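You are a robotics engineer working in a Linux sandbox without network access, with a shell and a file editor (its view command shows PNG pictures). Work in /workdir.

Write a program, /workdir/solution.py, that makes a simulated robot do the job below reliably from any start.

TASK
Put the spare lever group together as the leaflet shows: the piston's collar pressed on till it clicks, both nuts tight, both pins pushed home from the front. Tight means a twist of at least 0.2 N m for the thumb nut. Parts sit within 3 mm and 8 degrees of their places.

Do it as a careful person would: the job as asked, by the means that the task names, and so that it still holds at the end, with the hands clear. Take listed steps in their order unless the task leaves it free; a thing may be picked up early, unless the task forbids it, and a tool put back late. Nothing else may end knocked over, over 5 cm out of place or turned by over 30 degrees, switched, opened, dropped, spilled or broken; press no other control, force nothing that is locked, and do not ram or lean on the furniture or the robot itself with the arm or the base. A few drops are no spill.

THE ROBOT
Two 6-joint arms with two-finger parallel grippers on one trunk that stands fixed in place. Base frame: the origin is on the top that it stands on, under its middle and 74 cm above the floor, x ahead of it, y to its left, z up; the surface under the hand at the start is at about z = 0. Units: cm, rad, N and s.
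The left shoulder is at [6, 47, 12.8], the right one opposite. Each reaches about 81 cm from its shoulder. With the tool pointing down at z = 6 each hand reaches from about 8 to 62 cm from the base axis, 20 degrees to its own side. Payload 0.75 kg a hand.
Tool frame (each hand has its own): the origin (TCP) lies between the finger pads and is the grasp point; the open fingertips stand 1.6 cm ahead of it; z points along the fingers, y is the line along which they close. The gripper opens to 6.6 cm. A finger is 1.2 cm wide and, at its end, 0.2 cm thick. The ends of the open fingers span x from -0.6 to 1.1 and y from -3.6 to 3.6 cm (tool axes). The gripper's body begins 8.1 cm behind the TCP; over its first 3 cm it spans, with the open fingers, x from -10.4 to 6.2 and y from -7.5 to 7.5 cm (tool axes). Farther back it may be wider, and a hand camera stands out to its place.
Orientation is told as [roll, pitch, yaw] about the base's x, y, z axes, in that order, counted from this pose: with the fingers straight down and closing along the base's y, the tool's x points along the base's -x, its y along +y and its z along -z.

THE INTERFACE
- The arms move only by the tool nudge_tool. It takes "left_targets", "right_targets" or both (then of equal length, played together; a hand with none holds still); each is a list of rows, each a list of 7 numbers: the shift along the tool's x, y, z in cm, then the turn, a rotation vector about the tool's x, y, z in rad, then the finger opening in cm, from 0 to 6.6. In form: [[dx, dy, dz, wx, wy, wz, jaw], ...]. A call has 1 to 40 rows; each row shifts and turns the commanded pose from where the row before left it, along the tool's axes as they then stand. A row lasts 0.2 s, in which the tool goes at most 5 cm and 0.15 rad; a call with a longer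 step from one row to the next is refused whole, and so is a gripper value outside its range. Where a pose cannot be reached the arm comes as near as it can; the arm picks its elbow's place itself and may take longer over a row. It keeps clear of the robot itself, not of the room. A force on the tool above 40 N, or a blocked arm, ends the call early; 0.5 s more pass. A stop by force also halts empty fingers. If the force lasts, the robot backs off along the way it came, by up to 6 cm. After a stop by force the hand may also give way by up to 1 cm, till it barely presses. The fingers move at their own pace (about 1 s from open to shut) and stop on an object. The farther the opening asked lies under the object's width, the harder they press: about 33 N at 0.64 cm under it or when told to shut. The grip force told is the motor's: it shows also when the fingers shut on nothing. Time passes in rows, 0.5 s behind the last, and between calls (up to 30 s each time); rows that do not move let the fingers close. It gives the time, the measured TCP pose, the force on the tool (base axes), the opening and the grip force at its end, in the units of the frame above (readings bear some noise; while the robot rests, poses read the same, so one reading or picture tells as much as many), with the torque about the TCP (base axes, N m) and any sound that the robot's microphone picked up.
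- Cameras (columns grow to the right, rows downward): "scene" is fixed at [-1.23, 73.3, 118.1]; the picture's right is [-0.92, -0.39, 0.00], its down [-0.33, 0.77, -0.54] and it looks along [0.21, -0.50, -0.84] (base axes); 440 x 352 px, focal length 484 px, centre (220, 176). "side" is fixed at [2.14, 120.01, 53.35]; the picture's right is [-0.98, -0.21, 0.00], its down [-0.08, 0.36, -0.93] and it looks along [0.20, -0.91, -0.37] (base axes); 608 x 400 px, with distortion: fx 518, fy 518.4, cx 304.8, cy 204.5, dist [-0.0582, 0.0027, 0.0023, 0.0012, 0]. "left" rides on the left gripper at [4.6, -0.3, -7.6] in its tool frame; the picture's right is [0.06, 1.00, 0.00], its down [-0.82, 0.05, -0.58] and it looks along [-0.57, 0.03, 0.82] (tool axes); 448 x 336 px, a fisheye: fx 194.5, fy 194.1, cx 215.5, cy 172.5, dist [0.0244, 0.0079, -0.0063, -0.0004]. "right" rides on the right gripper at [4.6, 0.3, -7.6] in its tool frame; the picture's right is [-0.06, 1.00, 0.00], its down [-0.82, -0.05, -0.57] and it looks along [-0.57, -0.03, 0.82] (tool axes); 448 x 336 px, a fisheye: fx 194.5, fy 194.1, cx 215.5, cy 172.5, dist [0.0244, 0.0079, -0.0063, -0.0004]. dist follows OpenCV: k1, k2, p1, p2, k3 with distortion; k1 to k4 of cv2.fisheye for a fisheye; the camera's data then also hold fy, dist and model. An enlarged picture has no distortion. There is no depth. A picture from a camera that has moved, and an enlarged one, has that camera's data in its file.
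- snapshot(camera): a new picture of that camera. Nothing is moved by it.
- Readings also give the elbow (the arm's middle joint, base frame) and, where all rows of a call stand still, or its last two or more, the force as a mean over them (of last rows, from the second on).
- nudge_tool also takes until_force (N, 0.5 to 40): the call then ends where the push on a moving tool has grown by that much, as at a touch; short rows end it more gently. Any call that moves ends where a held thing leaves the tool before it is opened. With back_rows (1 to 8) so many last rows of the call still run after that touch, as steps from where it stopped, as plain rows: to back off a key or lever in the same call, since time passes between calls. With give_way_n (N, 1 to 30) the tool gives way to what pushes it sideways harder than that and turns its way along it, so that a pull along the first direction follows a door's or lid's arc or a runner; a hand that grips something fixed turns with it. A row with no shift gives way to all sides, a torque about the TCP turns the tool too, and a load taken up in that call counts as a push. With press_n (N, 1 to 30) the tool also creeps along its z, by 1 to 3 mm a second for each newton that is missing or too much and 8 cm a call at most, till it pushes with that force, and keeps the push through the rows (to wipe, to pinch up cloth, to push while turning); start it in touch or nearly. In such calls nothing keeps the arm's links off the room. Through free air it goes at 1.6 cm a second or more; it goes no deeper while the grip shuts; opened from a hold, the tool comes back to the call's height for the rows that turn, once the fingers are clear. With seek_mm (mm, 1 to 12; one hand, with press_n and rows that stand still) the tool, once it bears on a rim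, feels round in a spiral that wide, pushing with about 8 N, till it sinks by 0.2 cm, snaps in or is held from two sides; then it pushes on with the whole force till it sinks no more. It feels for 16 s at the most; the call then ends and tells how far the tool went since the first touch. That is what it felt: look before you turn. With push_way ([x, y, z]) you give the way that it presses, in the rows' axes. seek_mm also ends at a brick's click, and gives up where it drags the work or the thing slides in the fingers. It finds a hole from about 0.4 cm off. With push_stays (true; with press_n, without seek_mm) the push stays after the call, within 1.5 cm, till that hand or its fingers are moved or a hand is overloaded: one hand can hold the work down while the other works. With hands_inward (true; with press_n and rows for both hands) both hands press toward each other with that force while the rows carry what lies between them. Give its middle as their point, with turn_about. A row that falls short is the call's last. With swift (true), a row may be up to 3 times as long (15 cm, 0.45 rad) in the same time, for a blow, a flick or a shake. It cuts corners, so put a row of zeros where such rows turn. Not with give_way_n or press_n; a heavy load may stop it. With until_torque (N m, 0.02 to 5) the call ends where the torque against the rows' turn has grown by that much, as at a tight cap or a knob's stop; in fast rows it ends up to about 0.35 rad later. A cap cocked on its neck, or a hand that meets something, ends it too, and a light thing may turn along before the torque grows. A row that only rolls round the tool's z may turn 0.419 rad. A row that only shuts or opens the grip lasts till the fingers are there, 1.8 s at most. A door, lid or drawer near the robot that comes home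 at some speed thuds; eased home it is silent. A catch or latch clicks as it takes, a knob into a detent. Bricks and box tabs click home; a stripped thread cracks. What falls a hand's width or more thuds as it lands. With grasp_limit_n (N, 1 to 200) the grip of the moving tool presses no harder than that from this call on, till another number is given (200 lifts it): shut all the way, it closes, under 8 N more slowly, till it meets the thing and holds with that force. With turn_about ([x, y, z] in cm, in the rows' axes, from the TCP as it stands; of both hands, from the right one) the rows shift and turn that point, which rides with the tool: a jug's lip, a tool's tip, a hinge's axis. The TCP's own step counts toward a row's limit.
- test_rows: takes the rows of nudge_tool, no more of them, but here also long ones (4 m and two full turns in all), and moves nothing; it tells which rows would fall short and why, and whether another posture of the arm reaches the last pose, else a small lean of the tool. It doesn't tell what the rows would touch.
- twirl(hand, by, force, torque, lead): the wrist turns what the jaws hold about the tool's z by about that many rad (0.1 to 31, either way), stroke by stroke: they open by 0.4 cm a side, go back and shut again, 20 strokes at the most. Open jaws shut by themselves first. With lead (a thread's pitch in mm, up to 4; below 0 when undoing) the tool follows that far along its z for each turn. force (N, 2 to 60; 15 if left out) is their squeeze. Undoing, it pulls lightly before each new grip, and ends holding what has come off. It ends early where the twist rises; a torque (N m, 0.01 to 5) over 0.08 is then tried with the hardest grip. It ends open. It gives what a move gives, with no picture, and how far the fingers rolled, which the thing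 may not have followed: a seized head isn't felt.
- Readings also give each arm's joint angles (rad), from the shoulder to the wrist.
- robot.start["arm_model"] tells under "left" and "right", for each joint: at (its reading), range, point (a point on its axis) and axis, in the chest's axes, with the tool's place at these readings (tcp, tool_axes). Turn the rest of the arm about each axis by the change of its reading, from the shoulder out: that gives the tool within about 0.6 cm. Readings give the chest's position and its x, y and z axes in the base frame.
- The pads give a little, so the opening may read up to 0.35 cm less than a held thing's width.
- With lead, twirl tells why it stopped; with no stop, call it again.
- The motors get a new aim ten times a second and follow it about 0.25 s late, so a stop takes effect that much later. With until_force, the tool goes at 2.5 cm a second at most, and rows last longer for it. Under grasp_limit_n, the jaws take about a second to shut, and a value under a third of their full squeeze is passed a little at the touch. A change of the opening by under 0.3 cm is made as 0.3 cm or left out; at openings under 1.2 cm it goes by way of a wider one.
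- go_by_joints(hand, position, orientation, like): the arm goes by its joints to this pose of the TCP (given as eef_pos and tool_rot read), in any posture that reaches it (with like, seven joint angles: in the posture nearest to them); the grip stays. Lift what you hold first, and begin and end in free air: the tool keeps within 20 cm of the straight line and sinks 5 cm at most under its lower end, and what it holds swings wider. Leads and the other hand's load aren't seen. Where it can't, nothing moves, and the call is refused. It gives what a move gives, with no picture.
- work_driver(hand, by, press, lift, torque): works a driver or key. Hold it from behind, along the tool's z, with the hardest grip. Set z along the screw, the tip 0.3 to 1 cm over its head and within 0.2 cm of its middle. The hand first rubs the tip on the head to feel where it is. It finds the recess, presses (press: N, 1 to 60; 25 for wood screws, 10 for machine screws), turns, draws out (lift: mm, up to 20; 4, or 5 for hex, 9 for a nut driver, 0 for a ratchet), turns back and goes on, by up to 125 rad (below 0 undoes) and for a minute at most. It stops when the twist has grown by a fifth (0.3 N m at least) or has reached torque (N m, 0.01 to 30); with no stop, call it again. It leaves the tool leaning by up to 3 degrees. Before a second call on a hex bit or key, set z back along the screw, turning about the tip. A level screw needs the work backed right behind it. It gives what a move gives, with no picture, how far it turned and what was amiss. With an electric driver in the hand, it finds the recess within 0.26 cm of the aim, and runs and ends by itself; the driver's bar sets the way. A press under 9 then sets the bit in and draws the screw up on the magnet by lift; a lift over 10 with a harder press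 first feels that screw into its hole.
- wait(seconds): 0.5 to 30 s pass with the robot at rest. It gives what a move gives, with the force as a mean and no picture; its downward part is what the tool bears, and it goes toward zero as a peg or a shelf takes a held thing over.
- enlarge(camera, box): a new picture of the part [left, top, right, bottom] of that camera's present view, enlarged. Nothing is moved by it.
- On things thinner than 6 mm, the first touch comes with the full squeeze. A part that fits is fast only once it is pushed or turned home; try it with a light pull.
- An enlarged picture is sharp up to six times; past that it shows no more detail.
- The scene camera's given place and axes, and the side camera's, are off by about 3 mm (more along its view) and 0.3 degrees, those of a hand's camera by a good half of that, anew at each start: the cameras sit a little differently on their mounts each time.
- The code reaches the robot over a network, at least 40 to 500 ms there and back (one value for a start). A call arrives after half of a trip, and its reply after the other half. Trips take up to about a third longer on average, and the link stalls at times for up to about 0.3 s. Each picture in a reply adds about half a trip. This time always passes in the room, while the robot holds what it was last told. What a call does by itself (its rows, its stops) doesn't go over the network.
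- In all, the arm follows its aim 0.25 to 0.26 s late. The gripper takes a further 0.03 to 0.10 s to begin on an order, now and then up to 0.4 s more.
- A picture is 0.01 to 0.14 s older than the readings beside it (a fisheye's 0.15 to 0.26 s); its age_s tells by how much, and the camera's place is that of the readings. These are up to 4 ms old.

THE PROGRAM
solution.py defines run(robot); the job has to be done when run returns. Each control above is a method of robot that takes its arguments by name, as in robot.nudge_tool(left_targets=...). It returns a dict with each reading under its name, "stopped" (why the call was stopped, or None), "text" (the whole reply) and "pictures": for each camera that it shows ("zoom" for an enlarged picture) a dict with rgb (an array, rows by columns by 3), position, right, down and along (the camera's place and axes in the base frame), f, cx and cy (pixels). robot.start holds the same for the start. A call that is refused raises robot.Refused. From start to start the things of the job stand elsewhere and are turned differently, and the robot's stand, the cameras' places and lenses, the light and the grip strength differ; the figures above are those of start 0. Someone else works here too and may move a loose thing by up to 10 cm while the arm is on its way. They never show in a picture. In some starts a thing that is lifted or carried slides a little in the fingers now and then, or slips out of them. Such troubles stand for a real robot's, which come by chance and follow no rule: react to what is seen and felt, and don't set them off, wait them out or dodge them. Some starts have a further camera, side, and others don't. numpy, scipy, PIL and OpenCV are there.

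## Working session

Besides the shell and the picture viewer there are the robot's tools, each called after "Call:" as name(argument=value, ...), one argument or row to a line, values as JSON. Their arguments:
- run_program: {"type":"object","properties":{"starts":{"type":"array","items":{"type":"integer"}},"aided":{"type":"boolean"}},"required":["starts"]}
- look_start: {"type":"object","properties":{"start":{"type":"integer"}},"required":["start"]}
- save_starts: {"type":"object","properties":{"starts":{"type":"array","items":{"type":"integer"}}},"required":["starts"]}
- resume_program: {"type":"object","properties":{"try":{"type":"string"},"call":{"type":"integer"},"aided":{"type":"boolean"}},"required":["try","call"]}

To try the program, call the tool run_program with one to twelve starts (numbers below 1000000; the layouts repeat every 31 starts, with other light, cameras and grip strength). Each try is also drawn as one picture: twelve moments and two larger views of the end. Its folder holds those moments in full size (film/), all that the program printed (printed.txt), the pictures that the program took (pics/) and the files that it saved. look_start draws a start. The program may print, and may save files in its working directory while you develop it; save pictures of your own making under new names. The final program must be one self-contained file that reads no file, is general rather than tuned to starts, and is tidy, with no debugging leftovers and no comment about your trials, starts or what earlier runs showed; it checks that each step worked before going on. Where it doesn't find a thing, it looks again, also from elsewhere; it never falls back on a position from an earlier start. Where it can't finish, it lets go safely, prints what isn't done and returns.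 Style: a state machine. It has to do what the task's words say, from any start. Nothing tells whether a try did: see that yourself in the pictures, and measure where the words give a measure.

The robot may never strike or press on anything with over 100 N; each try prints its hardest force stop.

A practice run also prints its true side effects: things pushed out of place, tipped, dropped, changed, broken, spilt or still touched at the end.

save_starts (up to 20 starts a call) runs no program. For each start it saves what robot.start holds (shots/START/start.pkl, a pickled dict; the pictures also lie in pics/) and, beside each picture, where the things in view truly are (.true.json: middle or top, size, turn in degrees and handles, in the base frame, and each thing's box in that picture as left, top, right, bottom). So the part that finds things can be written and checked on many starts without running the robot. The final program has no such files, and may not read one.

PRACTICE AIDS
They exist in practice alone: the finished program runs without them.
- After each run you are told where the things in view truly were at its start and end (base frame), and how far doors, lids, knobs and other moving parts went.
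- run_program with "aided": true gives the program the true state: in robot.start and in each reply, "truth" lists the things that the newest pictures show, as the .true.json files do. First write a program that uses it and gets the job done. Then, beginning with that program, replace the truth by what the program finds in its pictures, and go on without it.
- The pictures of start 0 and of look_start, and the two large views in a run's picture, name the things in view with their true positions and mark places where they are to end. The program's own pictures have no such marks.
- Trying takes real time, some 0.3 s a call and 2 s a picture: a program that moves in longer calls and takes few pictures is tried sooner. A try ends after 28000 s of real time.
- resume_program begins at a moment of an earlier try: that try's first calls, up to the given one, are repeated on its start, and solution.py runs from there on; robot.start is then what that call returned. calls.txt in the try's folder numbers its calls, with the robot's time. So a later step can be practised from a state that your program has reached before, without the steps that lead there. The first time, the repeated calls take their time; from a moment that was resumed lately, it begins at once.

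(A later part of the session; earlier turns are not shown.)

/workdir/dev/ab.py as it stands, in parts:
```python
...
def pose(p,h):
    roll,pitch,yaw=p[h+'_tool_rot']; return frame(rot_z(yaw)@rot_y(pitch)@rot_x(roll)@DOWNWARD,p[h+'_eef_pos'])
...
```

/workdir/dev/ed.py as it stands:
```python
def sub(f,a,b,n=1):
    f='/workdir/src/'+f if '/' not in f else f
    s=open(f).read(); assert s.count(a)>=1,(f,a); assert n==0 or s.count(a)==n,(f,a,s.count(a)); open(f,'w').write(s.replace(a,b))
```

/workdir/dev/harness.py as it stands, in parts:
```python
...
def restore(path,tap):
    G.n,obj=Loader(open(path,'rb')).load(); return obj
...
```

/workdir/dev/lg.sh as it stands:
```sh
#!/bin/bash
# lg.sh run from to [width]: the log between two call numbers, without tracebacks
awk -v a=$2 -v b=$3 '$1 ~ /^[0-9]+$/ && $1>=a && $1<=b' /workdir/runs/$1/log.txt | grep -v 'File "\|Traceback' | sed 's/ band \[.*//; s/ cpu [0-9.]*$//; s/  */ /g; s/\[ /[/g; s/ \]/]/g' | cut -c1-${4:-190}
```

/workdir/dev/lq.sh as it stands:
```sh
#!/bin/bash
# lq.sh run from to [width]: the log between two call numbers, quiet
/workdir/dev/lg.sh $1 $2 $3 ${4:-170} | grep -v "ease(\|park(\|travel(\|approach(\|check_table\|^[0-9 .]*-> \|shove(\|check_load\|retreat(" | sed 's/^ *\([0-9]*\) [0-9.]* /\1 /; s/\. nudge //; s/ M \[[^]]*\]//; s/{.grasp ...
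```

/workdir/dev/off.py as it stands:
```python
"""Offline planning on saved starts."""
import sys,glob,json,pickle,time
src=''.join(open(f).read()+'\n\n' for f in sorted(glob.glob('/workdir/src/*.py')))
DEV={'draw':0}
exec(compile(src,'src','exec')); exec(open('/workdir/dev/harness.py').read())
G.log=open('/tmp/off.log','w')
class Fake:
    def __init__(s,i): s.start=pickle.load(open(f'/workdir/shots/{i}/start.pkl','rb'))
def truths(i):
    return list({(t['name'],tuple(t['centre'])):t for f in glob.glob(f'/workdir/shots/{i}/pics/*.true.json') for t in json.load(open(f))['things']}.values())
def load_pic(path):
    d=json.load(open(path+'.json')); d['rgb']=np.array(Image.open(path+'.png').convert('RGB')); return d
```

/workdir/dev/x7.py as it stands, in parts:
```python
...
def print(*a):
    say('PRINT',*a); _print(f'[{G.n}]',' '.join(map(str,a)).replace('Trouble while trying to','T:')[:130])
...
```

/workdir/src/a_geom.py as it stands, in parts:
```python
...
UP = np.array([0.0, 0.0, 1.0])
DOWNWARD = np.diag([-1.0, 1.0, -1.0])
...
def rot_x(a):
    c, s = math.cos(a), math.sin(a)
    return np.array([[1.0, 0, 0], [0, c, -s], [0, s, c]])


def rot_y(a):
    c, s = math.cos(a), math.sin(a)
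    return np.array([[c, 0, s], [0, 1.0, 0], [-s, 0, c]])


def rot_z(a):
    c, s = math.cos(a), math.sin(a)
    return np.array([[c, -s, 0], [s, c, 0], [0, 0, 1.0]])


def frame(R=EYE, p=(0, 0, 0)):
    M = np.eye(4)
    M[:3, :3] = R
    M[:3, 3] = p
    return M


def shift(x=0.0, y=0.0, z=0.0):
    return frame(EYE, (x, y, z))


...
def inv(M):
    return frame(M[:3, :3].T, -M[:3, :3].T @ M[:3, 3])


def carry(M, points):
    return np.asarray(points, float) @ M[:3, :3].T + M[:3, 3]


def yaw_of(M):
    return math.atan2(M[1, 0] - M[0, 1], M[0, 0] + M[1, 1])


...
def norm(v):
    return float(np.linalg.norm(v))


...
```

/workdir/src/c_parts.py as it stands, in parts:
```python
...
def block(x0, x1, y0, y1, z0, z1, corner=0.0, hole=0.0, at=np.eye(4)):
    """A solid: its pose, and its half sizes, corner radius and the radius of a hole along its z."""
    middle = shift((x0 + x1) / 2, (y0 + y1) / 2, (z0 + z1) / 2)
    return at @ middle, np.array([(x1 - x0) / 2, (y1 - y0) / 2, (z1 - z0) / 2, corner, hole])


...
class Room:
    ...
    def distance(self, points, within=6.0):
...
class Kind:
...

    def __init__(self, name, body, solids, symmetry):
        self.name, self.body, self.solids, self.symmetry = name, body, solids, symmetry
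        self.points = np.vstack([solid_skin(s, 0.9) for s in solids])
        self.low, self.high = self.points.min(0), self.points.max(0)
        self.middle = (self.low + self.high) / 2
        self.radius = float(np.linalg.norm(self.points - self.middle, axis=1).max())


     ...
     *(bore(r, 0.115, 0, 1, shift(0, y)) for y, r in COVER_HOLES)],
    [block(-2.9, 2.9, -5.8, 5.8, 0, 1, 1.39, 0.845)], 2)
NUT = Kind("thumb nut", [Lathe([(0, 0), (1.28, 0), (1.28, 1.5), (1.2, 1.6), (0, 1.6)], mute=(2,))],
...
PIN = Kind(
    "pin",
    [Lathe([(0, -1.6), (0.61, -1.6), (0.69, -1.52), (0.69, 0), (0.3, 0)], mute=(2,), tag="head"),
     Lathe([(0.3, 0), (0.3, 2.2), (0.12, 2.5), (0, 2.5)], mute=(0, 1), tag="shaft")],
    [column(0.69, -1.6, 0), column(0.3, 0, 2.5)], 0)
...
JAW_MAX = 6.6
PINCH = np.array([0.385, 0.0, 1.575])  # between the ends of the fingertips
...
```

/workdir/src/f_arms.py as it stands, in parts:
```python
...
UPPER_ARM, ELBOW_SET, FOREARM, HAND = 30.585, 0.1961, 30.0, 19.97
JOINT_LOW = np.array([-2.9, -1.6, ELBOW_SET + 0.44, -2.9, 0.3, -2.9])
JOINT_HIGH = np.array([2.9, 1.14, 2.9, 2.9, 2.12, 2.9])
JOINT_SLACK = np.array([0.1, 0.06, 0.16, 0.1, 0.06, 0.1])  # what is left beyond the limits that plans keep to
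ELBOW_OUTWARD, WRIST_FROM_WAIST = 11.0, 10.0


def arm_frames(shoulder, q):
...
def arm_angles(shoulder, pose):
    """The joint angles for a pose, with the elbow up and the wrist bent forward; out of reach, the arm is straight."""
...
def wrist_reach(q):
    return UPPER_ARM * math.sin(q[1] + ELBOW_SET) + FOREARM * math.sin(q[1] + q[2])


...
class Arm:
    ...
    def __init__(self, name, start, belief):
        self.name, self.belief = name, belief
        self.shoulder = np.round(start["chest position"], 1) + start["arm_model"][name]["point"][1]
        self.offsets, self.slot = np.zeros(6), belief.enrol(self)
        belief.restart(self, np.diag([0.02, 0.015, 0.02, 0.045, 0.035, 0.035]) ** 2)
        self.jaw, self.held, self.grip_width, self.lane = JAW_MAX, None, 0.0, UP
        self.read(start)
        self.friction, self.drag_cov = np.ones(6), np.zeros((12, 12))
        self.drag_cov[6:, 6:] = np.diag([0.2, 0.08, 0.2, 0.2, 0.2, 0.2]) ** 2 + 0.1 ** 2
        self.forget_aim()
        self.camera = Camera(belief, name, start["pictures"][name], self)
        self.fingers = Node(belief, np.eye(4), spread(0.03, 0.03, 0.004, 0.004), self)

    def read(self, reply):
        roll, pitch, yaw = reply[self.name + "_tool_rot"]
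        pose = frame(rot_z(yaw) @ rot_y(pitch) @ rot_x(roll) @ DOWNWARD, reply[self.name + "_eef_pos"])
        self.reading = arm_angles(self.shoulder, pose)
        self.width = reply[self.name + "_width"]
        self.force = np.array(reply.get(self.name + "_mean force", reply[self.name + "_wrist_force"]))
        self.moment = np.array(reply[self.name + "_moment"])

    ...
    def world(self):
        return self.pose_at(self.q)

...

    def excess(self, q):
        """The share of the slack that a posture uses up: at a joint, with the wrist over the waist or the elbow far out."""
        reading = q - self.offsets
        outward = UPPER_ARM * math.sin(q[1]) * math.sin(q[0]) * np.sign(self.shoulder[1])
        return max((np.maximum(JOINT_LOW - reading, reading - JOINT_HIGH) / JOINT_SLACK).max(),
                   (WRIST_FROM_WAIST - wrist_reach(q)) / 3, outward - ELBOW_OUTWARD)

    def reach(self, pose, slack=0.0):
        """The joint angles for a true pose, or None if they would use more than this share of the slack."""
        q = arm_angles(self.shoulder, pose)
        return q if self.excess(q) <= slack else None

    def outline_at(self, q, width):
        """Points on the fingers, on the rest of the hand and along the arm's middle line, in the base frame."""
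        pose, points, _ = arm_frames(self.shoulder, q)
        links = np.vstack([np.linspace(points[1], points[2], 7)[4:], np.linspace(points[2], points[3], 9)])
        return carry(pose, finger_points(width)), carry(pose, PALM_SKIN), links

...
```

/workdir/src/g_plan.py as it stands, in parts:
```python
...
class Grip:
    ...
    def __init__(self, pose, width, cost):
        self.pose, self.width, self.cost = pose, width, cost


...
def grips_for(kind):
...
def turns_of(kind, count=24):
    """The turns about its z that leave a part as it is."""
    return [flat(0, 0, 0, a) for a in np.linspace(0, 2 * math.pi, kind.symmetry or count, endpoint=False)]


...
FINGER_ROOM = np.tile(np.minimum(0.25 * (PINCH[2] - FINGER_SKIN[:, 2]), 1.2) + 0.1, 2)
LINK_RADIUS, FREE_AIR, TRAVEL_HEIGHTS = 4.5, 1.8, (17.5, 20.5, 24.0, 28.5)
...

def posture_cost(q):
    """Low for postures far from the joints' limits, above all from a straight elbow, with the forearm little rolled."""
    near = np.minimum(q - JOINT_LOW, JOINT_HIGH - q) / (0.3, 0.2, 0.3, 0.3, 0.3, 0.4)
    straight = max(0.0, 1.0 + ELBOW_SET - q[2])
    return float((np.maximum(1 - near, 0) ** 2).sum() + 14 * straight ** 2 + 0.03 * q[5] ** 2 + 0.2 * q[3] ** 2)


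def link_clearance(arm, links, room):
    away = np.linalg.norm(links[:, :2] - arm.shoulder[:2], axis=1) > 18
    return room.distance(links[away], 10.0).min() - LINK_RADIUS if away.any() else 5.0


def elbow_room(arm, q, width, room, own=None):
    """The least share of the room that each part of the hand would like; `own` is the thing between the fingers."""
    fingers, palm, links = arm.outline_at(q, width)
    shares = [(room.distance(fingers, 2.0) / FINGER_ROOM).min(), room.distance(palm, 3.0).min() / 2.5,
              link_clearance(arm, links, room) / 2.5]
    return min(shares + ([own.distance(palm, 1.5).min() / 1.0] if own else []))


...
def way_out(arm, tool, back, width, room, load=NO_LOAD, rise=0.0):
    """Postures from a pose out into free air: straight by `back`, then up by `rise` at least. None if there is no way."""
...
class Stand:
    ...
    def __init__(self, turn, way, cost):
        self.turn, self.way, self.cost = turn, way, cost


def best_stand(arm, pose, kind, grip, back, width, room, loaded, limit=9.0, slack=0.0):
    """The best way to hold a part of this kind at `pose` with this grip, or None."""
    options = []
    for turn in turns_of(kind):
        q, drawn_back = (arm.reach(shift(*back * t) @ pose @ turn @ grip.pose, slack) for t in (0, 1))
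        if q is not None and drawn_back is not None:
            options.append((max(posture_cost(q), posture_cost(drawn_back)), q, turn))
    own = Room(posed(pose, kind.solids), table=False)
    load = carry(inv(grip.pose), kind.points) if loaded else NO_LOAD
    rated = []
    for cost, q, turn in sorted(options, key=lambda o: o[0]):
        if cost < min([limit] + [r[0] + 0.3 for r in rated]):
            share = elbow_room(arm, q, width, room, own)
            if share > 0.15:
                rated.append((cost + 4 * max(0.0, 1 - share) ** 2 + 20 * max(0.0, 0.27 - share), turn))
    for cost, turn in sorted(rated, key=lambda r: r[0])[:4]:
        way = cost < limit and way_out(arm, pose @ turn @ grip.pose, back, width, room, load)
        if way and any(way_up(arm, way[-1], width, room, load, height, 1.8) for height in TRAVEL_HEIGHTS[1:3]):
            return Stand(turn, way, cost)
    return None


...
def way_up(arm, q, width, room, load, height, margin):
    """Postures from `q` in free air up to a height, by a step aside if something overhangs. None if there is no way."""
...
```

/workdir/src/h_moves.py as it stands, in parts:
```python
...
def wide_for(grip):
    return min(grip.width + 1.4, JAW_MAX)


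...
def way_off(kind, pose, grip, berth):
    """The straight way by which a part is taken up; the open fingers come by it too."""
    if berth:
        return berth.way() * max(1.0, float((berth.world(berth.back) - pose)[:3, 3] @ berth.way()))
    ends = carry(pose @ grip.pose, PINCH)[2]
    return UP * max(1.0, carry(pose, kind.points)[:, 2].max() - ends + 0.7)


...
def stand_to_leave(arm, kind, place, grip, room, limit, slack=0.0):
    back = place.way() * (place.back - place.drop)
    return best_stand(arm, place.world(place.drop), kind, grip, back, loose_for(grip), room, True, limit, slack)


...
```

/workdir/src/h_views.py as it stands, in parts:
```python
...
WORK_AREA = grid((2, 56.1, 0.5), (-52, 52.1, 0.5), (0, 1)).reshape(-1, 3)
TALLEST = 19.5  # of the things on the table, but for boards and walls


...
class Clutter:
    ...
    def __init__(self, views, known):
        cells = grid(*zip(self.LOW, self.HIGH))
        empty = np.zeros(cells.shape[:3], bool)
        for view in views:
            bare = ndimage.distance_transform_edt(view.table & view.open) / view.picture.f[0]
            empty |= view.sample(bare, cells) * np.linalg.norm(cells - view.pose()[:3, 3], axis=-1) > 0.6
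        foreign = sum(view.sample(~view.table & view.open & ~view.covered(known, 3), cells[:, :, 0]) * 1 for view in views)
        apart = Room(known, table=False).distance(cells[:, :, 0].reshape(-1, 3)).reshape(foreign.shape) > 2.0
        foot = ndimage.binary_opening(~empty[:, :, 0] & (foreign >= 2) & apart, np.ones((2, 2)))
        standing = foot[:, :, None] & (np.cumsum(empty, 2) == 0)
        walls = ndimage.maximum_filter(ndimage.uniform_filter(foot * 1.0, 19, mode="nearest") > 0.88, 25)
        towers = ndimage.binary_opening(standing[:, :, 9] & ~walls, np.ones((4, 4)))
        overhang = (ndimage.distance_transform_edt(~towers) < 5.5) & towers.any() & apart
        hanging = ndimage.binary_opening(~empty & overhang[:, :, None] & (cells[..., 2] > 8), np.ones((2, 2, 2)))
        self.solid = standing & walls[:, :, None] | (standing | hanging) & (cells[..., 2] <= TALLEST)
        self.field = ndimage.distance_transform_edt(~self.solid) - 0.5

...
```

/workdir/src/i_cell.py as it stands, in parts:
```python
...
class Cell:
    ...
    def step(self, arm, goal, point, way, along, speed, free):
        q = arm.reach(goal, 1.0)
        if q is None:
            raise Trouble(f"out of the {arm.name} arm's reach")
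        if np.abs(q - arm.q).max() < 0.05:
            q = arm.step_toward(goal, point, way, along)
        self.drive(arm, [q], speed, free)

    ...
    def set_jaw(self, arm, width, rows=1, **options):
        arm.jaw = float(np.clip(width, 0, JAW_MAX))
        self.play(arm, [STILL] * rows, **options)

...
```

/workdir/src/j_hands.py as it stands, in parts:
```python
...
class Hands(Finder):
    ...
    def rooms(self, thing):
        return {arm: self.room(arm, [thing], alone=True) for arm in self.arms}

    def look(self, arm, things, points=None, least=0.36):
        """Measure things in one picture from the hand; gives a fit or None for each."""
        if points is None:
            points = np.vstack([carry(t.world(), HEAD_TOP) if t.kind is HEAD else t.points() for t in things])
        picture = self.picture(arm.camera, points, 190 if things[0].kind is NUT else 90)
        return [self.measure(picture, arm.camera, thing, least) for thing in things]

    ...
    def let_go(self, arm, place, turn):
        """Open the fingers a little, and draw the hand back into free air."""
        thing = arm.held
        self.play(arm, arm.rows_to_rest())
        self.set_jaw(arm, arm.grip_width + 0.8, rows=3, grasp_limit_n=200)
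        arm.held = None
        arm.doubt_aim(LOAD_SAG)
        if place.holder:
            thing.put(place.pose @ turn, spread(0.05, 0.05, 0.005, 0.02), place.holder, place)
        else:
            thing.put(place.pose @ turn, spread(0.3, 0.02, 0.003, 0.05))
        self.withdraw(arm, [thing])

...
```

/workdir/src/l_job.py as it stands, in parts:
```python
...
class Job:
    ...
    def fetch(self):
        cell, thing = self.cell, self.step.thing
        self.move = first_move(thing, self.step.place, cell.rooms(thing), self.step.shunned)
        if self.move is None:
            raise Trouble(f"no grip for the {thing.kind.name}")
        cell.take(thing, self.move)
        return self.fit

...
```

```bash
cd /workdir; cat > /tmp/t1.py <<'E'
exec(open('/workdir/dev/off.py').read())
for run,k in (('046_start15','05'),('046_start23','03')):
    job=restore(f'/workdir/runs/{run}/ck_{k}.pkl',None); cell=job.cell
    s=next(s for s in job.steps if not s.done); t=s.thing
    print(run,t.kind.name,t.world()[:3,3].round(1), 'head',cell.things[0].world()[:3,3].round(1),round(yaw_of(cell.things[0].world()),2))
    for arm,room in cell.rooms(t).items():
        for g in grips_for(t.kind):
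            back=way_off(t.kind,t.world(),g,None); best=None
            for turn in turns_of(t.kind):
                q=arm.reach(t.world()@turn@g.pose); q2=arm.reach(shift(*back)@t.world()@turn@g.pose)
                if q is None or q2 is None: continue
                sh=elbow_room(arm,q,wide_for(g),room)
                load=carry(inv(g.pose),t.kind.points)
                w=way_out(arm,t.world()@turn@g.pose,back,wide_for(g),room,load) if sh>.15 else None
                up=w and any(way_up(arm,w[-1],wide_for(g),room,load,h,1.8) for h in TRAVEL_HEIGHTS[1:3])
                r=(bool(up),bool(w),round(sh,2),round(posture_cost(q),1),round(math.degrees(yaw_of(turn))))
                if best is None or r>best: best=r
            lv=stand_to_leave(arm,t.kind,s.place,g,room,30)
            print(' ',arm.name,round(math.degrees(math.atan2(g.pose[0,2],-g.pose[2,2]))),best,'leave',lv and round(lv.cost,1))
    L=truths(int(run.split('start')[1]))
    for x in L:
        if 'leaf' in x['name'] or 'sheet' in x['name']: print(x['name'],x['centre'],x['size'],x.get('turn'))
E
python3 /tmp/t1.py
```

```text
046_start15 collar [47.3  4.5  0. ] head [36.1  2.6  0. ] -1.53
  left 0 None leave 6.4
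  left -8 (False, False, np.float64(-0.0), 3.5, 75) leave 1.4
  left 8 (False, False, np.float64(-0.0), 4.3, -105) leave 1.4
  left -16 (False, False, np.float64(-0.0), 1.5, 75) leave 0.3
  left 16 (False, False, np.float64(-0.0), 1.7, -105) leave 0.1
  left -24 (False, False, np.float64(-0.0), 0.2, 105) leave 0.2
  left 24 (False, False, np.float64(-0.0), 0.7, -105) leave 0.0
  left -32 (False, False, np.float64(0.04), 0.2, 105) leave 0.2
  left 32 (False, False, np.float64(-0.0), 0.1, -75) leave 0.2
  left 40 (False, False, np.float64(0.01), 0.2, -75) leave 0.4
  right 0 None leave None
  right -8 None leave None
  right 8 None leave None
  right -16 None leave 3.0
  right 16 None leave 3.0
  right -24 (False, False, np.float64(-0.26), 3.5, -105) leave 0.6
  right 24 (False, False, np.float64(-0.27), 5.0, 75) leave 0.3
  right -32 (False, False, np.float64(-0.01), 2.3, -90) leave 0.2
  right 32 (False, False, np.float64(-0.05), 3.1, 90) leave 0.0
  right 40 (False, False, np.float64(-0.01), 1.0, 90) leave 0.0
lever group leaflet [62.4, -10.1, 13.3] [42.0, 19.3, 26.5] None
046_start23 spacer ring [48.7  4.7  0. ] head [35.3  3.6  0. ] -1.46
  left 0 None leave 3.0
  left -8 (False, False, np.float64(-0.0), 3.7, 90) leave 0.8
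  left 8 (False, False, np.float64(-0.0), 3.8, -15) leave 0.7
  left -16 (False, False, np.float64(-0.0), 1.1, 90) leave 0.3
  left 16 (False, False, np.float64(-0.0), 1.4, -90) leave 0.8
  left -24 (False, False, np.float64(-0.0), 0.3, 90) leave 0.6
  left 24 (False, False, np.float64(-0.0), 0.3, -90) leave 1.2
  left -32 (False, False, np.float64(-0.0), 0.2, 90) leave 0.7
  left 32 (False, False, np.float64(-0.0), 0.1, -90) leave 0.9
  left 40 (False, False, np.float64(-0.0), 0.2, -75) leave 0.5
  right 0 None leave None
  right -8 None leave None
  right 8 None leave None
  right -16 None leave 3.5
  right 16 None leave 3.6
  right -24 (False, False, np.float64(-0.15), 5.6, -150) leave 0.7
  right 24 None leave 0.5
  right -32 (False, False, np.float64(-0.0), 4.6, -90) leave 0.3
  right 32 (False, False, np.float64(-0.11), 1.5, 30) leave 0.0
  right 40 (False, False, np.float64(-0.0), 2.0, 90) leave 0.1
```

```bash
cd /workdir; cat > /tmp/t1.py <<'E'
exec(open('/workdir/dev/off.py').read())
np.set_printoptions(precision=1,suppress=True)
for run,k in (('046_start15','05'),):
    job=restore(f'/workdir/runs/{run}/ck_{k}.pkl',None); cell=job.cell
    s=next(s for s in job.steps if not s.done); t=s.thing
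    arm=cell.arms[0]; room=cell.rooms(t)[arm]
    cl=cell.clutter
    print([ (y, 4+np.argmax(cl.solid[:,y+66,10])) for y in range(-20,30,4)])
    for g in grips_for(t.kind)[5:9:3]:
        for turn in turns_of(t.kind):
            q=arm.reach(t.world()@turn@g.pose)
            if q is None: continue
            f,p,l=arm.outline_at(q,wide_for(g))
            df,dp=room.distance(f,2.),room.distance(p,3.)
            print(round(math.degrees(yaw_of(turn))),'fing',(df/FINGER_ROOM).min().round(2),f[(df/FINGER_ROOM).argmin()],'palm',dp.min().round(2),p[dp.argmin()],'link',round(link_clearance(arm,l,room),1))
E
python3 /tmp/t1.py
```

```text
[(-20, np.int64(54)), (-16, np.int64(54)), (-12, np.int64(54)), (-8, np.int64(54)), (-4, np.int64(54)), (0, np.int64(54)), (4, np.int64(54)), (8, np.int64(54)), (12, np.int64(68)), (16, np.int64(64)), (20, np.int64(56)), (24, np.int64(56)), (28, np.int64(55))]
60 fing -0.01 [53.8  6.3  5.1] palm -0.01 [54.9  8.6 10.4] link -1.5
75 fing -0.01 [53.5  8.8  7.5] palm -0.01 [55.  10.  10.4] link 0.8
90 fing 0.69 [42.5  5.3  7.7] palm -0.01 [54.8 10.7 10.9] link 3.1
105 fing 0.35 [42.   5.6  8. ] palm -0.01 [54.1  8.3 10.2] link 5.3
120 fing -0.22 [41.2  5.4  8.4] palm -0.42 [38.2  5.3  8.7] link 4.6
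150 fing -0.26 [39.7  3.3  8.5] palm -0.48 [39.6  2.   8.6] link 1.2
165 fing -0.26 [40.3  1.4  8.5] palm -0.62 [36.   7.5  6.3] link 0.6
180 fing -0.26 [41.3  0.7  8.5] palm -0.51 [33.   3.7  5.1] link 0.5
-165 fing -0.26 [40.8  5.6  8.5] palm -0.47 [36.6 -0.8  6.3] link 0.5
-150 fing -0.26 [39.7  5.7  8.5] palm -0.52 [37.9 -0.1  6.8] link 0.7
0 fing -0.05 [41.8  1.2  8.6] palm -0.54 [36.4  5.9  7.5] link -0.7
15 fing -0.03 [41.3  5.8  8.6] palm -0.54 [38.9  0.8  7. ] link -0.9
30 fing -0.33 [40.4  5.5  8.6] palm -0.42 [39.4  1.5  5.8] link -0.2
-120 fing -0.01 [53.7  6.   5. ] palm -0.01 [57.8  7.6  9.8] link -1.2
-105 fing -0.01 [53.6  9.   7.2] palm -0.01 [56.6 10.2  9.8] link 1.4
-90 fing 0.63 [42.5  5.4  8.1] palm -0.01 [54.8 10.4 11. ] link 4.0
-75 fing 0.35 [42.2  4.8  8.8] palm -0.01 [53.6  9.9  9.6] link 5.5
-60 fing -0.18 [41.5  4.8  8.9] palm -0.38 [39.6  5.8  8.8] link 4.4
-45 fing -0.33 [40.   4.9  8.6] palm -0.4 [38.4  4.9  7.7] link 1.9
-30 fing -0.33 [40.1  3.   8.6] palm -0.38 [40.8  3.1  8.8] link -0.1
-15 fing -0.33 [40.8  1.2  8.6] palm -0.57 [37.1  5.8  6.3] link -0.9
```

```bash
cd /workdir; cat > /tmp/t1.py <<'E'
exec(open('/workdir/dev/off.py').read())
for i in range(31):
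    print(i,*[(x['name'][:12],x['centre'],x['size'],[v for k,v in x.items() if 'turn' in k or 'yaw' in k]) for x in truths(i) if x['size'][2]>20 or 'leaf' in x['name']])
E
python3 /tmp/t1.py; grep -n "class BoxClutter" -A22 dev/harness.py
```

```text
0 ('lever group ', [64.3, 2.2, 13.3], [42.0, 19.3, 26.5], [-91.0])
1 ('lever group ', [64.2, 3.4, 13.3], [42.0, 19.3, 26.5], [-90.0])
2 ('lever group ', [64.5, 4.0, 13.3], [42.0, 19.3, 26.5], [-89.0])
3
4 ('lever group ', [62.7, -1.2, 13.3], [42.0, 19.3, 26.5], [-91.0])
5
6
7
8
9
10 ('lever group ', [64.0, 4.4, 13.3], [42.0, 19.3, 26.5], [-90.0])
11 ('lever group ', [64.1, 1.7, 13.3], [42.0, 19.3, 26.5], [-89.0])
12 ('lever group ', [62.0, 0.5, 13.3], [42.0, 19.3, 26.5], [-85.0])
13
14
15 ('lever group ', [62.4, -10.1, 13.3], [42.0, 19.3, 26.5], [-90.0])
16 ('lever group ', [64.7, 3.1, 13.3], [42.0, 19.3, 26.5], [-89.0])
17
18 ('lever group ', [64.9, 2.9, 13.3], [42.0, 19.3, 26.5], [-90.0])
19
20 ('lever group ', [63.9, -3.4, 13.3], [42.0, 19.3, 26.5], [-91.0])
21 ('lever group ', [64.6, 1.6, 13.3], [42.0, 19.3, 26.5], [-90.0])
22 ('lever group ', [62.5, 1.2, 13.3], [42.0, 19.3, 26.5], [-89.0])
23
24
25
26 ('lever group ', [56.8, 1.5, 13.3], [42.0, 19.3, 26.5], [-89.0])
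27 ('lever group ', [59.2, 3.4, 13.3], [42.0, 19.3, 26.5], [-90.0])
28
29
30 ('lever group ', [59.3, 3.6, 13.3], [42.0, 19.3, 26.5], [-90.0])
118:class BoxClutter:
119-    def __init__(s,truths):
120-        S=[]
121-        for t in truths:
122-            if t['name'] in NAMES: continue
123-            M=flat(*t['centre'],math.radians(t['yaw'])); x,y,z=np.array(t['size'])/2
124-            if 'leaflet' in t['name']: S.append(block(-x,x,-y+2,y,-z,z,at=M))
125-            else: S.append(block(-x,x,-y,y,-z,z,at=M))
126-        s.room=Room(S,table=False)
127-    def distance(s,p): return s.room.distance(p,10.)
128-
129-_mf=Cell.measure_fingers
130-def measure_fingers(self,arm):
131-    G.fit=None; _mf(self,arm); f=G.fit
132-    say('  fingers',arm.name,f and f'score {f.score:.2f}','mount',arm.camera.pose[:3,3],'sd',np.sqrt(np.diag(self.belief.cov)[arm.camera.slot])[:3])
133-    if f and DEV.get('draw',1): Image.fromarray(draw(G.pic,finger_body(arm.width),f.pose,[])).save(f'v{G.n:04d}.jpg',quality=88)
134-Cell.measure_fingers=measure_fingers
135-_picture=Cell.picture
136-def picture(self,*a,**k):
137-    G.pic=_picture(self,*a,**k); return G.pic
138-Cell.picture=picture
139-def finish():
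140-    pickle.dump(G.calls,open('calls.pkl','wb'))
```

```bash
cd /workdir; grep -a "PRINT\|PLAN\|STATE" runs/046_start1/log.txt | tail -28 | cut -c1-150; cat dev/fr7.py | head -30
```

```text
 263  347.9  STATE fetch | put the collar on | real 302 cpu 35
 276  364.5  PLAN left cost 0.00 grip 0.00 home
 276  364.5  STATE fit | put the collar on | real 312 cpu 36
 294  389.7  STATE check | put the collar on | real 335 cpu 37
 294  389.7  STATE fasten | press the collar till it clicks | real 335 cpu 37
 315  423.9  STATE fetch | put the cover on | real 357 cpu 38
 332  453.4  PLAN right cost 0.06 grip 0.00 RELAY
 332  453.4  STATE fit | put the cover on | real 378 cpu 44
 343  473.2  STATE fetch | put the cover on | real 389 cpu 44
 359  505.1  PLAN left cost 1.40 grip 1.26 home
 359  505.1  STATE fit | put the cover on | real 403 cpu 45
 360  508.1  PRINT Trouble while trying to put the cover on: the left arm stopped in row 10 (left hand): the arm was blocked; the commanded pose is no
 360  508.1  STATE recover | put the cover on | real 404 cpu 45
 361  509.4  STATE fit | put the cover on | real 405 cpu 45
 362  511.0  PRINT Trouble while trying to put the cover on: the left arm stopped in row 5 (left hand): the arm was blocked; the commanded pose is now
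 362  511.0  STATE recover | put the cover on | real 405 cpu 46
 365  514.4  PRINT Trouble while trying to put the cover on: the left arm stopped in row 5 (left hand): the arm was blocked; the commanded pose is now
 365  514.4  STATE recover | put the cover on | real 408 cpu 46
 366  515.7  STATE fit | put the cover on | real 408 cpu 46
 367  517.3  PRINT Trouble while trying to put the cover on: the left arm stopped in row 5 (left hand): the arm was blocked; the commanded pose is now
 367  517.3  STATE recover | put the cover on | real 409 cpu 46
 370  520.7  PRINT Trouble while trying to put the cover on: the left arm stopped in row 5 (left hand): the arm was blocked; the commanded pose is now
 370  520.7  STATE recover | put the cover on | real 412 cpu 46
 371  522.0  STATE give_up | put the cover on | real 412 cpu 46
 373  524.3  PRINT Trouble while trying to put the cover on: the left arm stopped in row 6 (left hand): the arm was blocked; the commanded pose is now
 373  524.3  STATE finish | put the cover on | real 416 cpu 47
 374  525.9  PRINT Trouble while trying to put the cover on: the left arm stopped in row 4 (left hand): the force on the tool passed its limit at 40 N
 374  525.9  PRINT Not done: put the cover on; start a thumb nut; run a thumb nut down; start a thumb nut; run a thumb nut down; tighten a thumb nut; 
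exec(open('/workdir/dev/fr5.py').read().split("if __name__")[0])
run,h,a,b=sys.argv[1],sys.argv[2],int(sys.argv[3]),int(sys.argv[4])
np.set_printoptions(precision=2,suppress=True,linewidth=200)
D=[d for d in chain(run,h) if a<=d['n']<=b]
for d in D:
    print(d['n'],'q',np.round(d['q'][[1,2,4]],3),'dq',np.degrees(d['dq']),'daim',np.degrees(d['daim']),'q-aim',np.degrees(d['q']-d['aim'])[[0,1,2,4]],'F',np.array(d['F']))
```

```bash
cd /workdir; cat > /tmp/t2.py <<'E'
exec(open('/workdir/dev/off.py').read())
import os
np.set_printoptions(precision=2,suppress=True,linewidth=200)
def Q(r,h):
    roll,pitch,yaw=r[h+'_tool_rot']; pose=frame(rot_z(yaw)@rot_y(pitch)@rot_x(roll)@DOWNWARD,r[h+'_eef_pos'])
    sh=np.array([6,47 if h=='left' else -47,12.8]); return arm_angles(sh,pose),pose,sh
rows=[]
for d in sorted(os.listdir('/workdir/runs')):
    if int(d[:3])<38 or not os.path.exists(f'/workdir/runs/{d}/calls.pkl'): continue
    prev={}
    for n,name,k,r in pickle.load(open(f'/workdir/runs/{d}/calls.pkl','rb')):
        if name!='nudge_tool': continue
        h='left' if 'left_targets' in k else 'right'
        q,pose,sh=Q(r,h); w=r[h+'_width']; f=r[h+'_finger_force']
        if 5.4<w<5.85 and f>15 and k[h+'_targets'][-1][6]==0:
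            tip=carry(pose,PINCH)
            if h in prev: rows.append((d,n,h[0],wrist_reach(q),norm((tip-sh)[:2]),tip[2],math.degrees(q[1]-prev[h][1]),q[1],q[2],len(k[h+'_targets']),(r['stopped'] or '')[:60][-22:],r[h+'_wrist_force']))
        prev[h]=q
for r in rows:
    if r[0]=='046_start1' and r[1]>354 or (r[3]+0.5*r[4]>76.5 and r[6]<-1): print(r[0],r[1],r[2],'wr %.1f load %.1f z %.1f dq1 %.1f q1 %.2f q2 %.2f'%r[3:9],*r[9:])
E
python3 /tmp/t2.py
```

```text
043_start26 452 r wr 50.7 load 57.9 z 29.6 dq1 -15.2 q1 0.72 q2 0.36 39  [-3.8, -10.7, -18.0]
044_start0 387 r wr 51.1 load 52.3 z 17.0 dq1 -1.9 q1 0.57 q2 0.91 4  [4.3, 17.4, -0.8]
044_start12 383 r wr 58.2 load 65.1 z 10.7 dq1 -2.7 q1 0.99 q2 0.49 39 ce on the tool passed  [-1.3, -9.8, 0.6]
044_start8 98 r wr 53.1 load 58.2 z 8.6 dq1 -1.3 q1 0.67 q2 1.01 7  [-1.0, -0.2, -5.7]
044_start8 104 r wr 52.0 load 57.2 z 7.8 dq1 -2.0 q1 0.63 q2 1.11 2  [6.4, 15.8, -0.5]
046_start1 357 l wr 50.5 load 58.7 z 0.2 dq1 -0.0 q1 0.67 q2 1.34 1  [-0.4, 4.2, 0.1]
046_start1 358 l wr 50.6 load 58.4 z 1.6 dq1 -1.1 q1 0.65 q2 1.31 5  [-1.3, -1.5, -11.2]
046_start1 360 l wr 54.2 load 61.6 z 10.6 dq1 3.9 q1 0.72 q2 0.88 28  was blocked; the comm [0.9, -2.2, -0.9]
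046_start1 361 l wr 54.2 load 61.5 z 10.4 dq1 0.0 q1 0.72 q2 0.88 3  [0.3, -0.2, -1.9]
046_start1 362 l wr 54.1 load 61.0 z 10.2 dq1 -0.1 q1 0.71 q2 0.89 21 was blocked; the comma [-2.4, 16.6, -7.6]
046_start1 363 l wr 54.2 load 61.0 z 10.2 dq1 0.1 q1 0.72 q2 0.89 3  [-1.5, 11.3, -5.5]
046_start1 365 l wr 54.1 load 61.1 z 10.6 dq1 -0.1 q1 0.71 q2 0.88 14 was blocked; the comma [0.4, 2.2, -2.8]
046_start1 366 l wr 54.2 load 61.1 z 10.5 dq1 0.1 q1 0.72 q2 0.87 3  [0.2, 0.1, -2.7]
046_start1 367 l wr 54.1 load 61.1 z 10.4 dq1 -0.1 q1 0.71 q2 0.88 21 was blocked; the comma [-1.8, 12.8, -6.6]
046_start1 368 l wr 54.2 load 61.1 z 10.4 dq1 0.1 q1 0.72 q2 0.88 3  [0.5, -1.4, -1.8]
046_start1 370 l wr 54.2 load 61.1 z 10.7 dq1 -0.1 q1 0.71 q2 0.87 14 was blocked; the comma [-0.3, 2.3, -4.0]
046_start1 371 l wr 54.1 load 61.1 z 10.7 dq1 -0.1 q1 0.71 q2 0.88 3  [0.2, 2.3, -3.1]
046_start1 373 l wr 54.2 load 60.9 z 11.7 dq1 0.2 q1 0.72 q2 0.83 14 was blocked; the comma [-1.8, 11.4, -5.9]
046_start1 374 l wr 54.1 load 60.8 z 10.6 dq1 -0.1 q1 0.71 q2 0.87 40 e on the tool passed i [-2.4, 15.6, -7.2]
046_start12 401 l wr 51.3 load 54.4 z 2.7 dq1 -1.2 q1 0.65 q2 1.25 7  [-0.6, 0.2, -9.5]
046_start13 419 l wr 48.7 load 57.3 z 19.7 dq1 -1.3 q1 0.46 q2 1.02 34  [-10.9, 13.0, -10.6]
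046_start20 359 r wr 51.7 load 56.6 z 18.4 dq1 -2.2 q1 0.60 q2 0.90 4  [1.2, 20.3, -0.8]
046_start23 91 r wr 51.7 load 60.2 z 9.6 dq1 -2.8 q1 0.63 q2 1.17 9  [0.4, 0.1, -5.4]
046_start24 101 r wr 50.3 load 60.8 z 21.8 dq1 -6.5 q1 0.54 q2 0.88 25  [0.2, -0.6, -6.6]
046_start24 357 r wr 50.6 load 54.5 z 18.3 dq1 -4.7 q1 0.54 q2 0.98 4  [6.6, 19.5, -0.6]
046_start30 356 l wr 52.8 load 49.8 z 2.6 dq1 -1.5 q1 0.71 q2 1.16 5  [0.0, -0.1, -10.3]
```

```bash
cd /workdir; cat > /tmp/e1.py <<'E'
exec(open('dev/ed.py').read())
# leaning boards
sub('h_views.py','''TALLEST = 19.5  # of the things on the table, but for boards and walls
''','''TALLEST = 19.5  # of the things on the table, but for leaflets and walls
LEAFLET_SLOPE = 0.28  # a leaflet that stands on the table leans back by at least this much
''')
sub('h_views.py','''        self.solid = standing & walls[:, :, None] | (standing | hanging) & (cells[..., 2] <= TALLEST)
''','''        leaning = np.dstack([np.roll(foot, int(z * LEAFLET_SLOPE), 0) for z in cells[0, 0, :, 2]])
        self.solid = np.where(walls[:, :, None], standing & leaning, standing & (cells[..., 2] <= TALLEST))
        self.solid |= hanging & (cells[..., 2] <= TALLEST) & (leaning | ~standing | ~walls[:, :, None])
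''')
# payload
sub('c_parts.py','''    def __init__(self, name, body, solids, symmetry):
        self.name, self.body, self.solids, self.symmetry = name, body, solids, symmetry
''','''    def __init__(self, name, body, solids, symmetry, kg=0.1):
        self.name, self.body, self.solids, self.symmetry, self.kg = name, body, solids, symmetry, kg
''')
sub('c_parts.py','''    [block(-2.9, 2.9, -5.8, 5.8, 0, 1, 1.39, 0.845)], 2)''','''    [block(-2.9, 2.9, -5.8, 5.8, 0, 1, 1.39, 0.845)], 2, kg=0.54)''')
sub('f_arms.py','''ELBOW_OUTWARD, WRIST_FROM_WAIST = 11.0, 10.0
''','''ELBOW_OUTWARD, WRIST_FROM_WAIST = 11.0, 10.0
SHOULDER_LIFTS = 144.0  # kg cm
''')
sub('f_arms.py','''        self.jaw, self.held, self.grip_width, self.lane = JAW_MAX, None, 0.0, UP
''','''        self.jaw, self.held, self.grip_width, self.lane, self.payload = JAW_MAX, None, 0.0, UP, 0.0
''')
sub('f_arms.py','''    def excess(self, q):
        """The share of the slack that a posture uses up: at a joint, with the wrist over the waist or the elbow far out."""
''','''    def burden(self, q):
        """What the shoulder bears of the arm's own weight and of the payload that plans reckon with, in kg cm."""
        outward = math.cos(q[1] + q[2]) * math.cos(q[3]) * math.sin(q[4]) + math.sin(q[1] + q[2]) * math.cos(q[4])
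        return (2.2 + self.payload) * wrist_reach(q) + (0.4 + self.payload) * outward * (HAND + PINCH[2])

    def excess(self, q):
        """The share of the slack that a posture uses up: at a joint, near the waist, with the elbow out, or in strength."""
''')
sub('f_arms.py','''                   (WRIST_FROM_WAIST - wrist_reach(q)) / 3, outward - ELBOW_OUTWARD)''','''                   (WRIST_FROM_WAIST - wrist_reach(q)) / 3, outward - ELBOW_OUTWARD, (self.burden(q) - SHOULDER_LIFTS) / 5)''')
sub('g_plan.py','''def posture_cost(q):
    """Low for postures far from the joints' limits, above all from a straight elbow, with the forearm little rolled."""
    near = np.minimum(q - JOINT_LOW, JOINT_HIGH - q) / (0.3, 0.2, 0.3, 0.3, 0.3, 0.4)
''','''def posture_cost(arm, q):
    """Low for postures far from the arm's limits, above all from a straight elbow, with the forearm little rolled."""
    near = np.r_[np.minimum(q - JOINT_LOW, JOINT_HIGH - q) / (0.3, 0.2, 0.3, 0.3, 0.3, 0.4),
                 (SHOULDER_LIFTS - arm.burden(q)) / 12]
''')
sub('g_plan.py','max(posture_cost(q), posture_cost(drawn_back))','max(posture_cost(arm, q), posture_cost(arm, drawn_back))')
sub('l_job.py','''        cell, thing = self.cell, self.step.thing
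        self.move = first_move''','''        cell, thing = self.cell, self.step.thing
        cell.reckon_with(thing.kind.kg)
        self.move = first_move''')
sub('j_hands.py','''    def look(self, arm, things''','''    def reckon_with(self, kg):
        for arm in self.arms:
            arm.payload = kg

    def look(self, arm, things''')
sub('j_hands.py','''        self.set_jaw(arm, arm.grip_width + 0.8, rows=3, grasp_limit_n=200)
        arm.held = None
''','''        self.set_jaw(arm, arm.grip_width + (1.4 if thing.kind is PIN else 0.8), rows=3, grasp_limit_n=200)
        arm.held = None
        self.reckon_with(0.0)
''')
E
python3 /tmp/e1.py; grep -n "posture_cost\|loose_for" src/*.py dev/*.py | cut -c1-150; grep -a "PRINT" runs/046_start24/log.txt | cut -c1-150
```

```text
src/g_plan.py:62:def posture_cost(arm, q):
src/g_plan.py:130:            options.append((max(posture_cost(arm, q), posture_cost(arm, drawn_back)), q, turn))
src/h_moves.py:40:def loose_for(grip):
src/h_moves.py:58:    return best_stand(arm, place.world(place.drop), kind, grip, back, loose_for(grip), room, True, limit, slack)
 275  417.1  PRINT Trouble while trying to put the collar on: the collar is not where it was
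 479  710.9  PRINT Trouble while trying to start a thumb nut: the thumb nut does not start on its stud
 556  794.2  PRINT Trouble while trying to start a thumb nut: the thumb nut does not start on its stud
 944 1531.3  PRINT The lever group is put together.
```

```bash
cd /workdir; dev/lq.sh 046_start24 425 482 200 | head -110
```

```text
425 r 3 pos [39.52 -0.72 13.6] F [10.2 10.6 0.8] w 2.48 26.8 
426 see thumb nut OK score 0.62 n 52 chi 0.2 off [0.01 0.01 -0.04] [-0.5 0. 0.] sd 0.11 err [0.29 0.27 0.26] tilt 1.1/0 yaw -89.6/114.0
426 see group head OK score 0.75 n 265 chi 26.4 off [0.06 -0.12 -0.15] [0.3 0.1 0.] sd 0.04 err [0.37 0.3 0.02] tilt 0.1/0 yaw -89.5/-90.0
427 r 2 pos [39.51 -0.7 13.64] F [2.3 3.3 1.6] w 2.48 27.1 
428 r 2 pos [39.51 -0.71 13.63] F [0.4 2. -0.1] w 2.48 27.0 
429 r 2 pos [39.51 -0.72 13.62] F [0.6 2.2 -0.2] w 2.48 27.3 
430 r 2 pos [39.51 -0.73 13.62] F [1.3 1.9 0.2] w 2.48 27.2 
431 r 2 pos [39.51 -0.73 13.62] F [1.1 1.4 0.2] w 2.48 27.2 
431 settled across 0.04 along -0.11 turn 1.1
432 r 3 pos [39.47 -0.7 13.36] F [-0.3 -1.3 10.3] w 2.48 27.6 
433 r 2 pos [39.47 -0.7 13.36] F [-0.2 -2.5 11.8] w 2.48 26.8 
434 r 2 pos [39.47 -0.7 13.35] F [1.2 -0.9 14.7] w 2.48 27.0 
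435 r 6 pos [39.47 -0.69 13.32] F [-0.6 -2.5 18.6] w 2.48 27.0 
436 r 6 pos [39.47 -0.65 13.29] F [-1.4 -5.3 20.3] w 2.48 26.9 
437 r 1 pos [39.46 -0.65 13.28] F [-3.1 -2.4 -0.8] w 2.48 27.1 
438 see thumb nut OK score 0.69 n 52 chi 0.5 off [-0.01 0.06 -0.03] [-0.5 0.4 0.1] sd 0.15 err [0.31 0.37 0.32] tilt 0.8/0 yaw -90.1/110.0
438 see group head OK score 0.77 n 262 chi 3.9 off [-0.06 0.04 0.05] [-0.1 -0.1 -0.] sd 0.05 err [0.37 0.29 0.02] tilt 0.1/0 yaw -89.5/-90.0
439 r 3 pos [39.46 -0.65 13.31] F [5.3 7. -0.5] w 2.48 26.4 
440 see thumb nut OK score 0.67 n 52 chi 0.1 off [-0. 0.02 -0.01] [-0.5 0.2 0.] sd 0.13 err [0.32 0.38 0.3] tilt 1.0/0 yaw -90.0/110.0
440 see group head OK score 0.77 n 265 chi 1.3 off [-0.02 0.01 0.03] [0. -0.1 0.1] sd 0.04 err [0.37 0.29 0.02] tilt 0.1/0 yaw -89.5/-90.0
441 r 2 pos [39.44 -0.66 13.34] F [9. 9.9 0.6] w 2.48 26.7 
442 r 2 pos [39.4 -0.71 13.29] F [11.2 12.2 1.] w 2.48 26.9 
443 r 2 pos [39.42 -0.72 13.3] F [10.1 11.7 1.8] w 2.48 27.0 
444 r 2 pos [39.42 -0.73 13.32] F [12.2 13. -0.6] w 2.48 27.3 
445 r 2 pos [39.41 -0.74 13.33] F [13.1 14.1 0.6] w 2.48 27.3 
445 settled across 0.05 along -0.29 turn 0.9
446 r 3 pos [39.42 -0.7 13.25] F [4.6 4.2 13.6] w 2.48 26.9 
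447 r 2 pos [39.42 -0.66 13.26] F [3.2 1. 15.5] w 2.48 26.7 
448 r 3 pos [39.43 -0.65 13.25] F [-1.2 -3.3 13.7] w 2.48 26.3 
449 r 6 pos [39.43 -0.65 13.25] F [-3.2 -7.3 14.6] w 2.48 27.1 
450 r 6 pos [39.43 -0.62 13.22] F [-0.1 -4.1 20.1] w 2.48 27.2 
451 r 1 pos [39.43 -0.63 13.21] F [7.1 7.4 6.] w 2.48 26.6 
452 see thumb nut OK score 0.77 n 53 chi 0.2 off [-0. 0.01 0.06] [0. 0.2 0.] sd 0.17 err [0.32 0.41 0.3] tilt 2.1/0 yaw -90.4/107.0
452 see group head OK score 0.77 n 259 chi 0.4 off [-0.01 0.01 0.01] [0. 0. -0.] sd 0.05 err [0.37 0.29 0.02] tilt 0.1/0 yaw -89.5/-90.0
453 r 3 pos [39.42 -0.65 13.27] F [-6.1 -6.3 -2.8] w 2.48 26.8 
454 see thumb nut OK score 0.76 n 52 chi 0.2 off [0.01 -0. 0.04] [-0.2 0. -0.] sd 0.14 err [0.29 0.37 0.2] tilt 0.1/2 yaw -89.9/108.0
454 see group head OK score 0.77 n 262 chi 1.7 off [-0.03 0.02 -0.01] [-0.1 -0.1 -0.1] sd 0.05 err [0.38 0.29 0.02] tilt 0.1/0 yaw -89.5/-90.0
455 r 2 pos [39.27 -0.81 13.52] F [0.2 0.5 -5.3] w 2.48 27.0 
456 r 2 pos [39.43 -0.7 13.96] F [0.5 0.3 -4.6] w 2.48 27.0 
457 r 2 pos [39.41 -0.72 13.63] F [2.3 1.1 3.2] w 2.48 26.9 
457 settled across 0.04 along -0.07 turn 0.5
458 r 3 pos [39.43 -0.73 13.25] F [-6.7 -7.9 7.2] w 2.44 26.7 
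459 r 2 pos [39.44 -0.73 13.26] F [-10. -13.4 4.5] w 2.44 26.8 
460 r 2 pos [39.44 -0.72 13.26] F [-10.6 -13.5 10.] w 2.44 27.2 
461 r 6 pos [39.44 -0.73 13.25] F [-4.8 -8.8 17.6] w 2.44 27.4 
462 r 6 pos [39.44 -0.72 13.25] F [-7.8 -12.3 19.4] w 2.44 26.8 
463 r 1 pos [39.44 -0.72 13.24] F [-6.3 -7.4 -0.3] w 2.44 27.3 
464 see thumb nut OK score 0.72 n 52 chi 0.3 off [-0.01 -0.02 -0.04] [-0.8 0.3 0.1] sd 0.18 err [0.31 0.34 0.3] tilt 0.8/0 yaw -89.1/105.0
464 see group head OK score 0.76 n 257 chi 0.4 off [-0.01 0.01 0.02] [0. -0. -0.] sd 0.05 err [0.38 0.29 0.02] tilt 0.1/0 yaw -89.5/-90.0
465 r 3 pos [39.43 -0.73 13.22] F [12.2 14.5 0.] w 2.44 27.1 
466 see thumb nut OK score 0.72 n 52 chi 0.1 off [-0. 0. -0.01] [-0.2 0.2 0.] sd 0.15 err [0.31 0.33 0.31] tilt 0.8/0 yaw -89.3/105.0
466 see group head OK score 0.77 n 258 chi 0.7 off [-0.02 0.01 0.01] [0. -0.1 -0.] sd 0.04 err [0.38 0.29 0.02] tilt 0.1/0 yaw -89.5/-90.0
467 r 2 pos [39.44 -0.73 13.37] F [2. 2.6 -3.1] w 2.44 26.3 
468 r 2 pos [39.49 -0.73 13.55] F [4.8 3.9 -2.3] w 2.44 27.2 
469 r 2 pos [39.52 -0.68 13.6] F [-0.1 -0.4 0.6] w 2.44 27.4 
470 r 2 pos [39.45 -0.68 13.27] F [-6.6 -7.3 -0.9] w 2.44 26.7 
471 r 2 pos [39.47 -0.77 13.76] F [3.1 2.2 -4.4] w 2.44 27.1 
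471 settled across 0.06 along 0.14 turn 1.5
472 r 4 pos [39.45 -0.7 13.22] F [0.8 -2.1 15.] w 2.44 26.8 
473 r 2 pos [39.44 -0.71 13.21] F [1.3 -1. 16.3] w 2.44 27.5 
474 r 2 pos [39.44 -0.7 13.21] F [0.8 -1.5 17.4] w 2.44 27.3 
475 r 6 pos [39.44 -0.7 13.21] F [-9. -12.1 13.7] w 2.44 26.7 
476 r 6 pos [39.44 -0.7 13.21] F [-4.3 -8.1 20.] w 2.44 26.8 
477 r 1 pos [39.44 -0.7 13.2] F [1.4 1.6 3.4] w 2.44 27.4 
478 see thumb nut OK score 0.76 n 53 chi 0.1 off [0. 0.02 0.02] [-0.6 0.2 0.] sd 0.18 err [0.33 0.37 0.3] tilt 0.5/0 yaw -89.7/104.0
478 see group head OK score 0.79 n 259 chi 0.4 off [0.01 -0.01 0.] [0. -0. -0.] sd 0.05 err [0.38 0.29 0.02] tilt 0.1/0 yaw -89.5/-90.0
479 r 3 pos [39.46 -0.69 13.23] F [-9.1 -7.6 -1.9] w 2.44 26.9 
479 PRINT Trouble while trying to start a thumb nut: the thumb nut does not start on its stud
479 STATE recover | start a thumb nut | real 531
480 r 3 pos [39.46 -0.69 13.22] F [-6.7 -6.2 -0.1] w 2.44 27.3 
480 withdraw(right,_)
481 r 13 pos [39.64 -0.65 20.47] F [-11.9 -12.7 -5.6] w 2.44 27.5 
481 STATE fit | start a thumb nut | real 535
481 bring(right,_,_)
```

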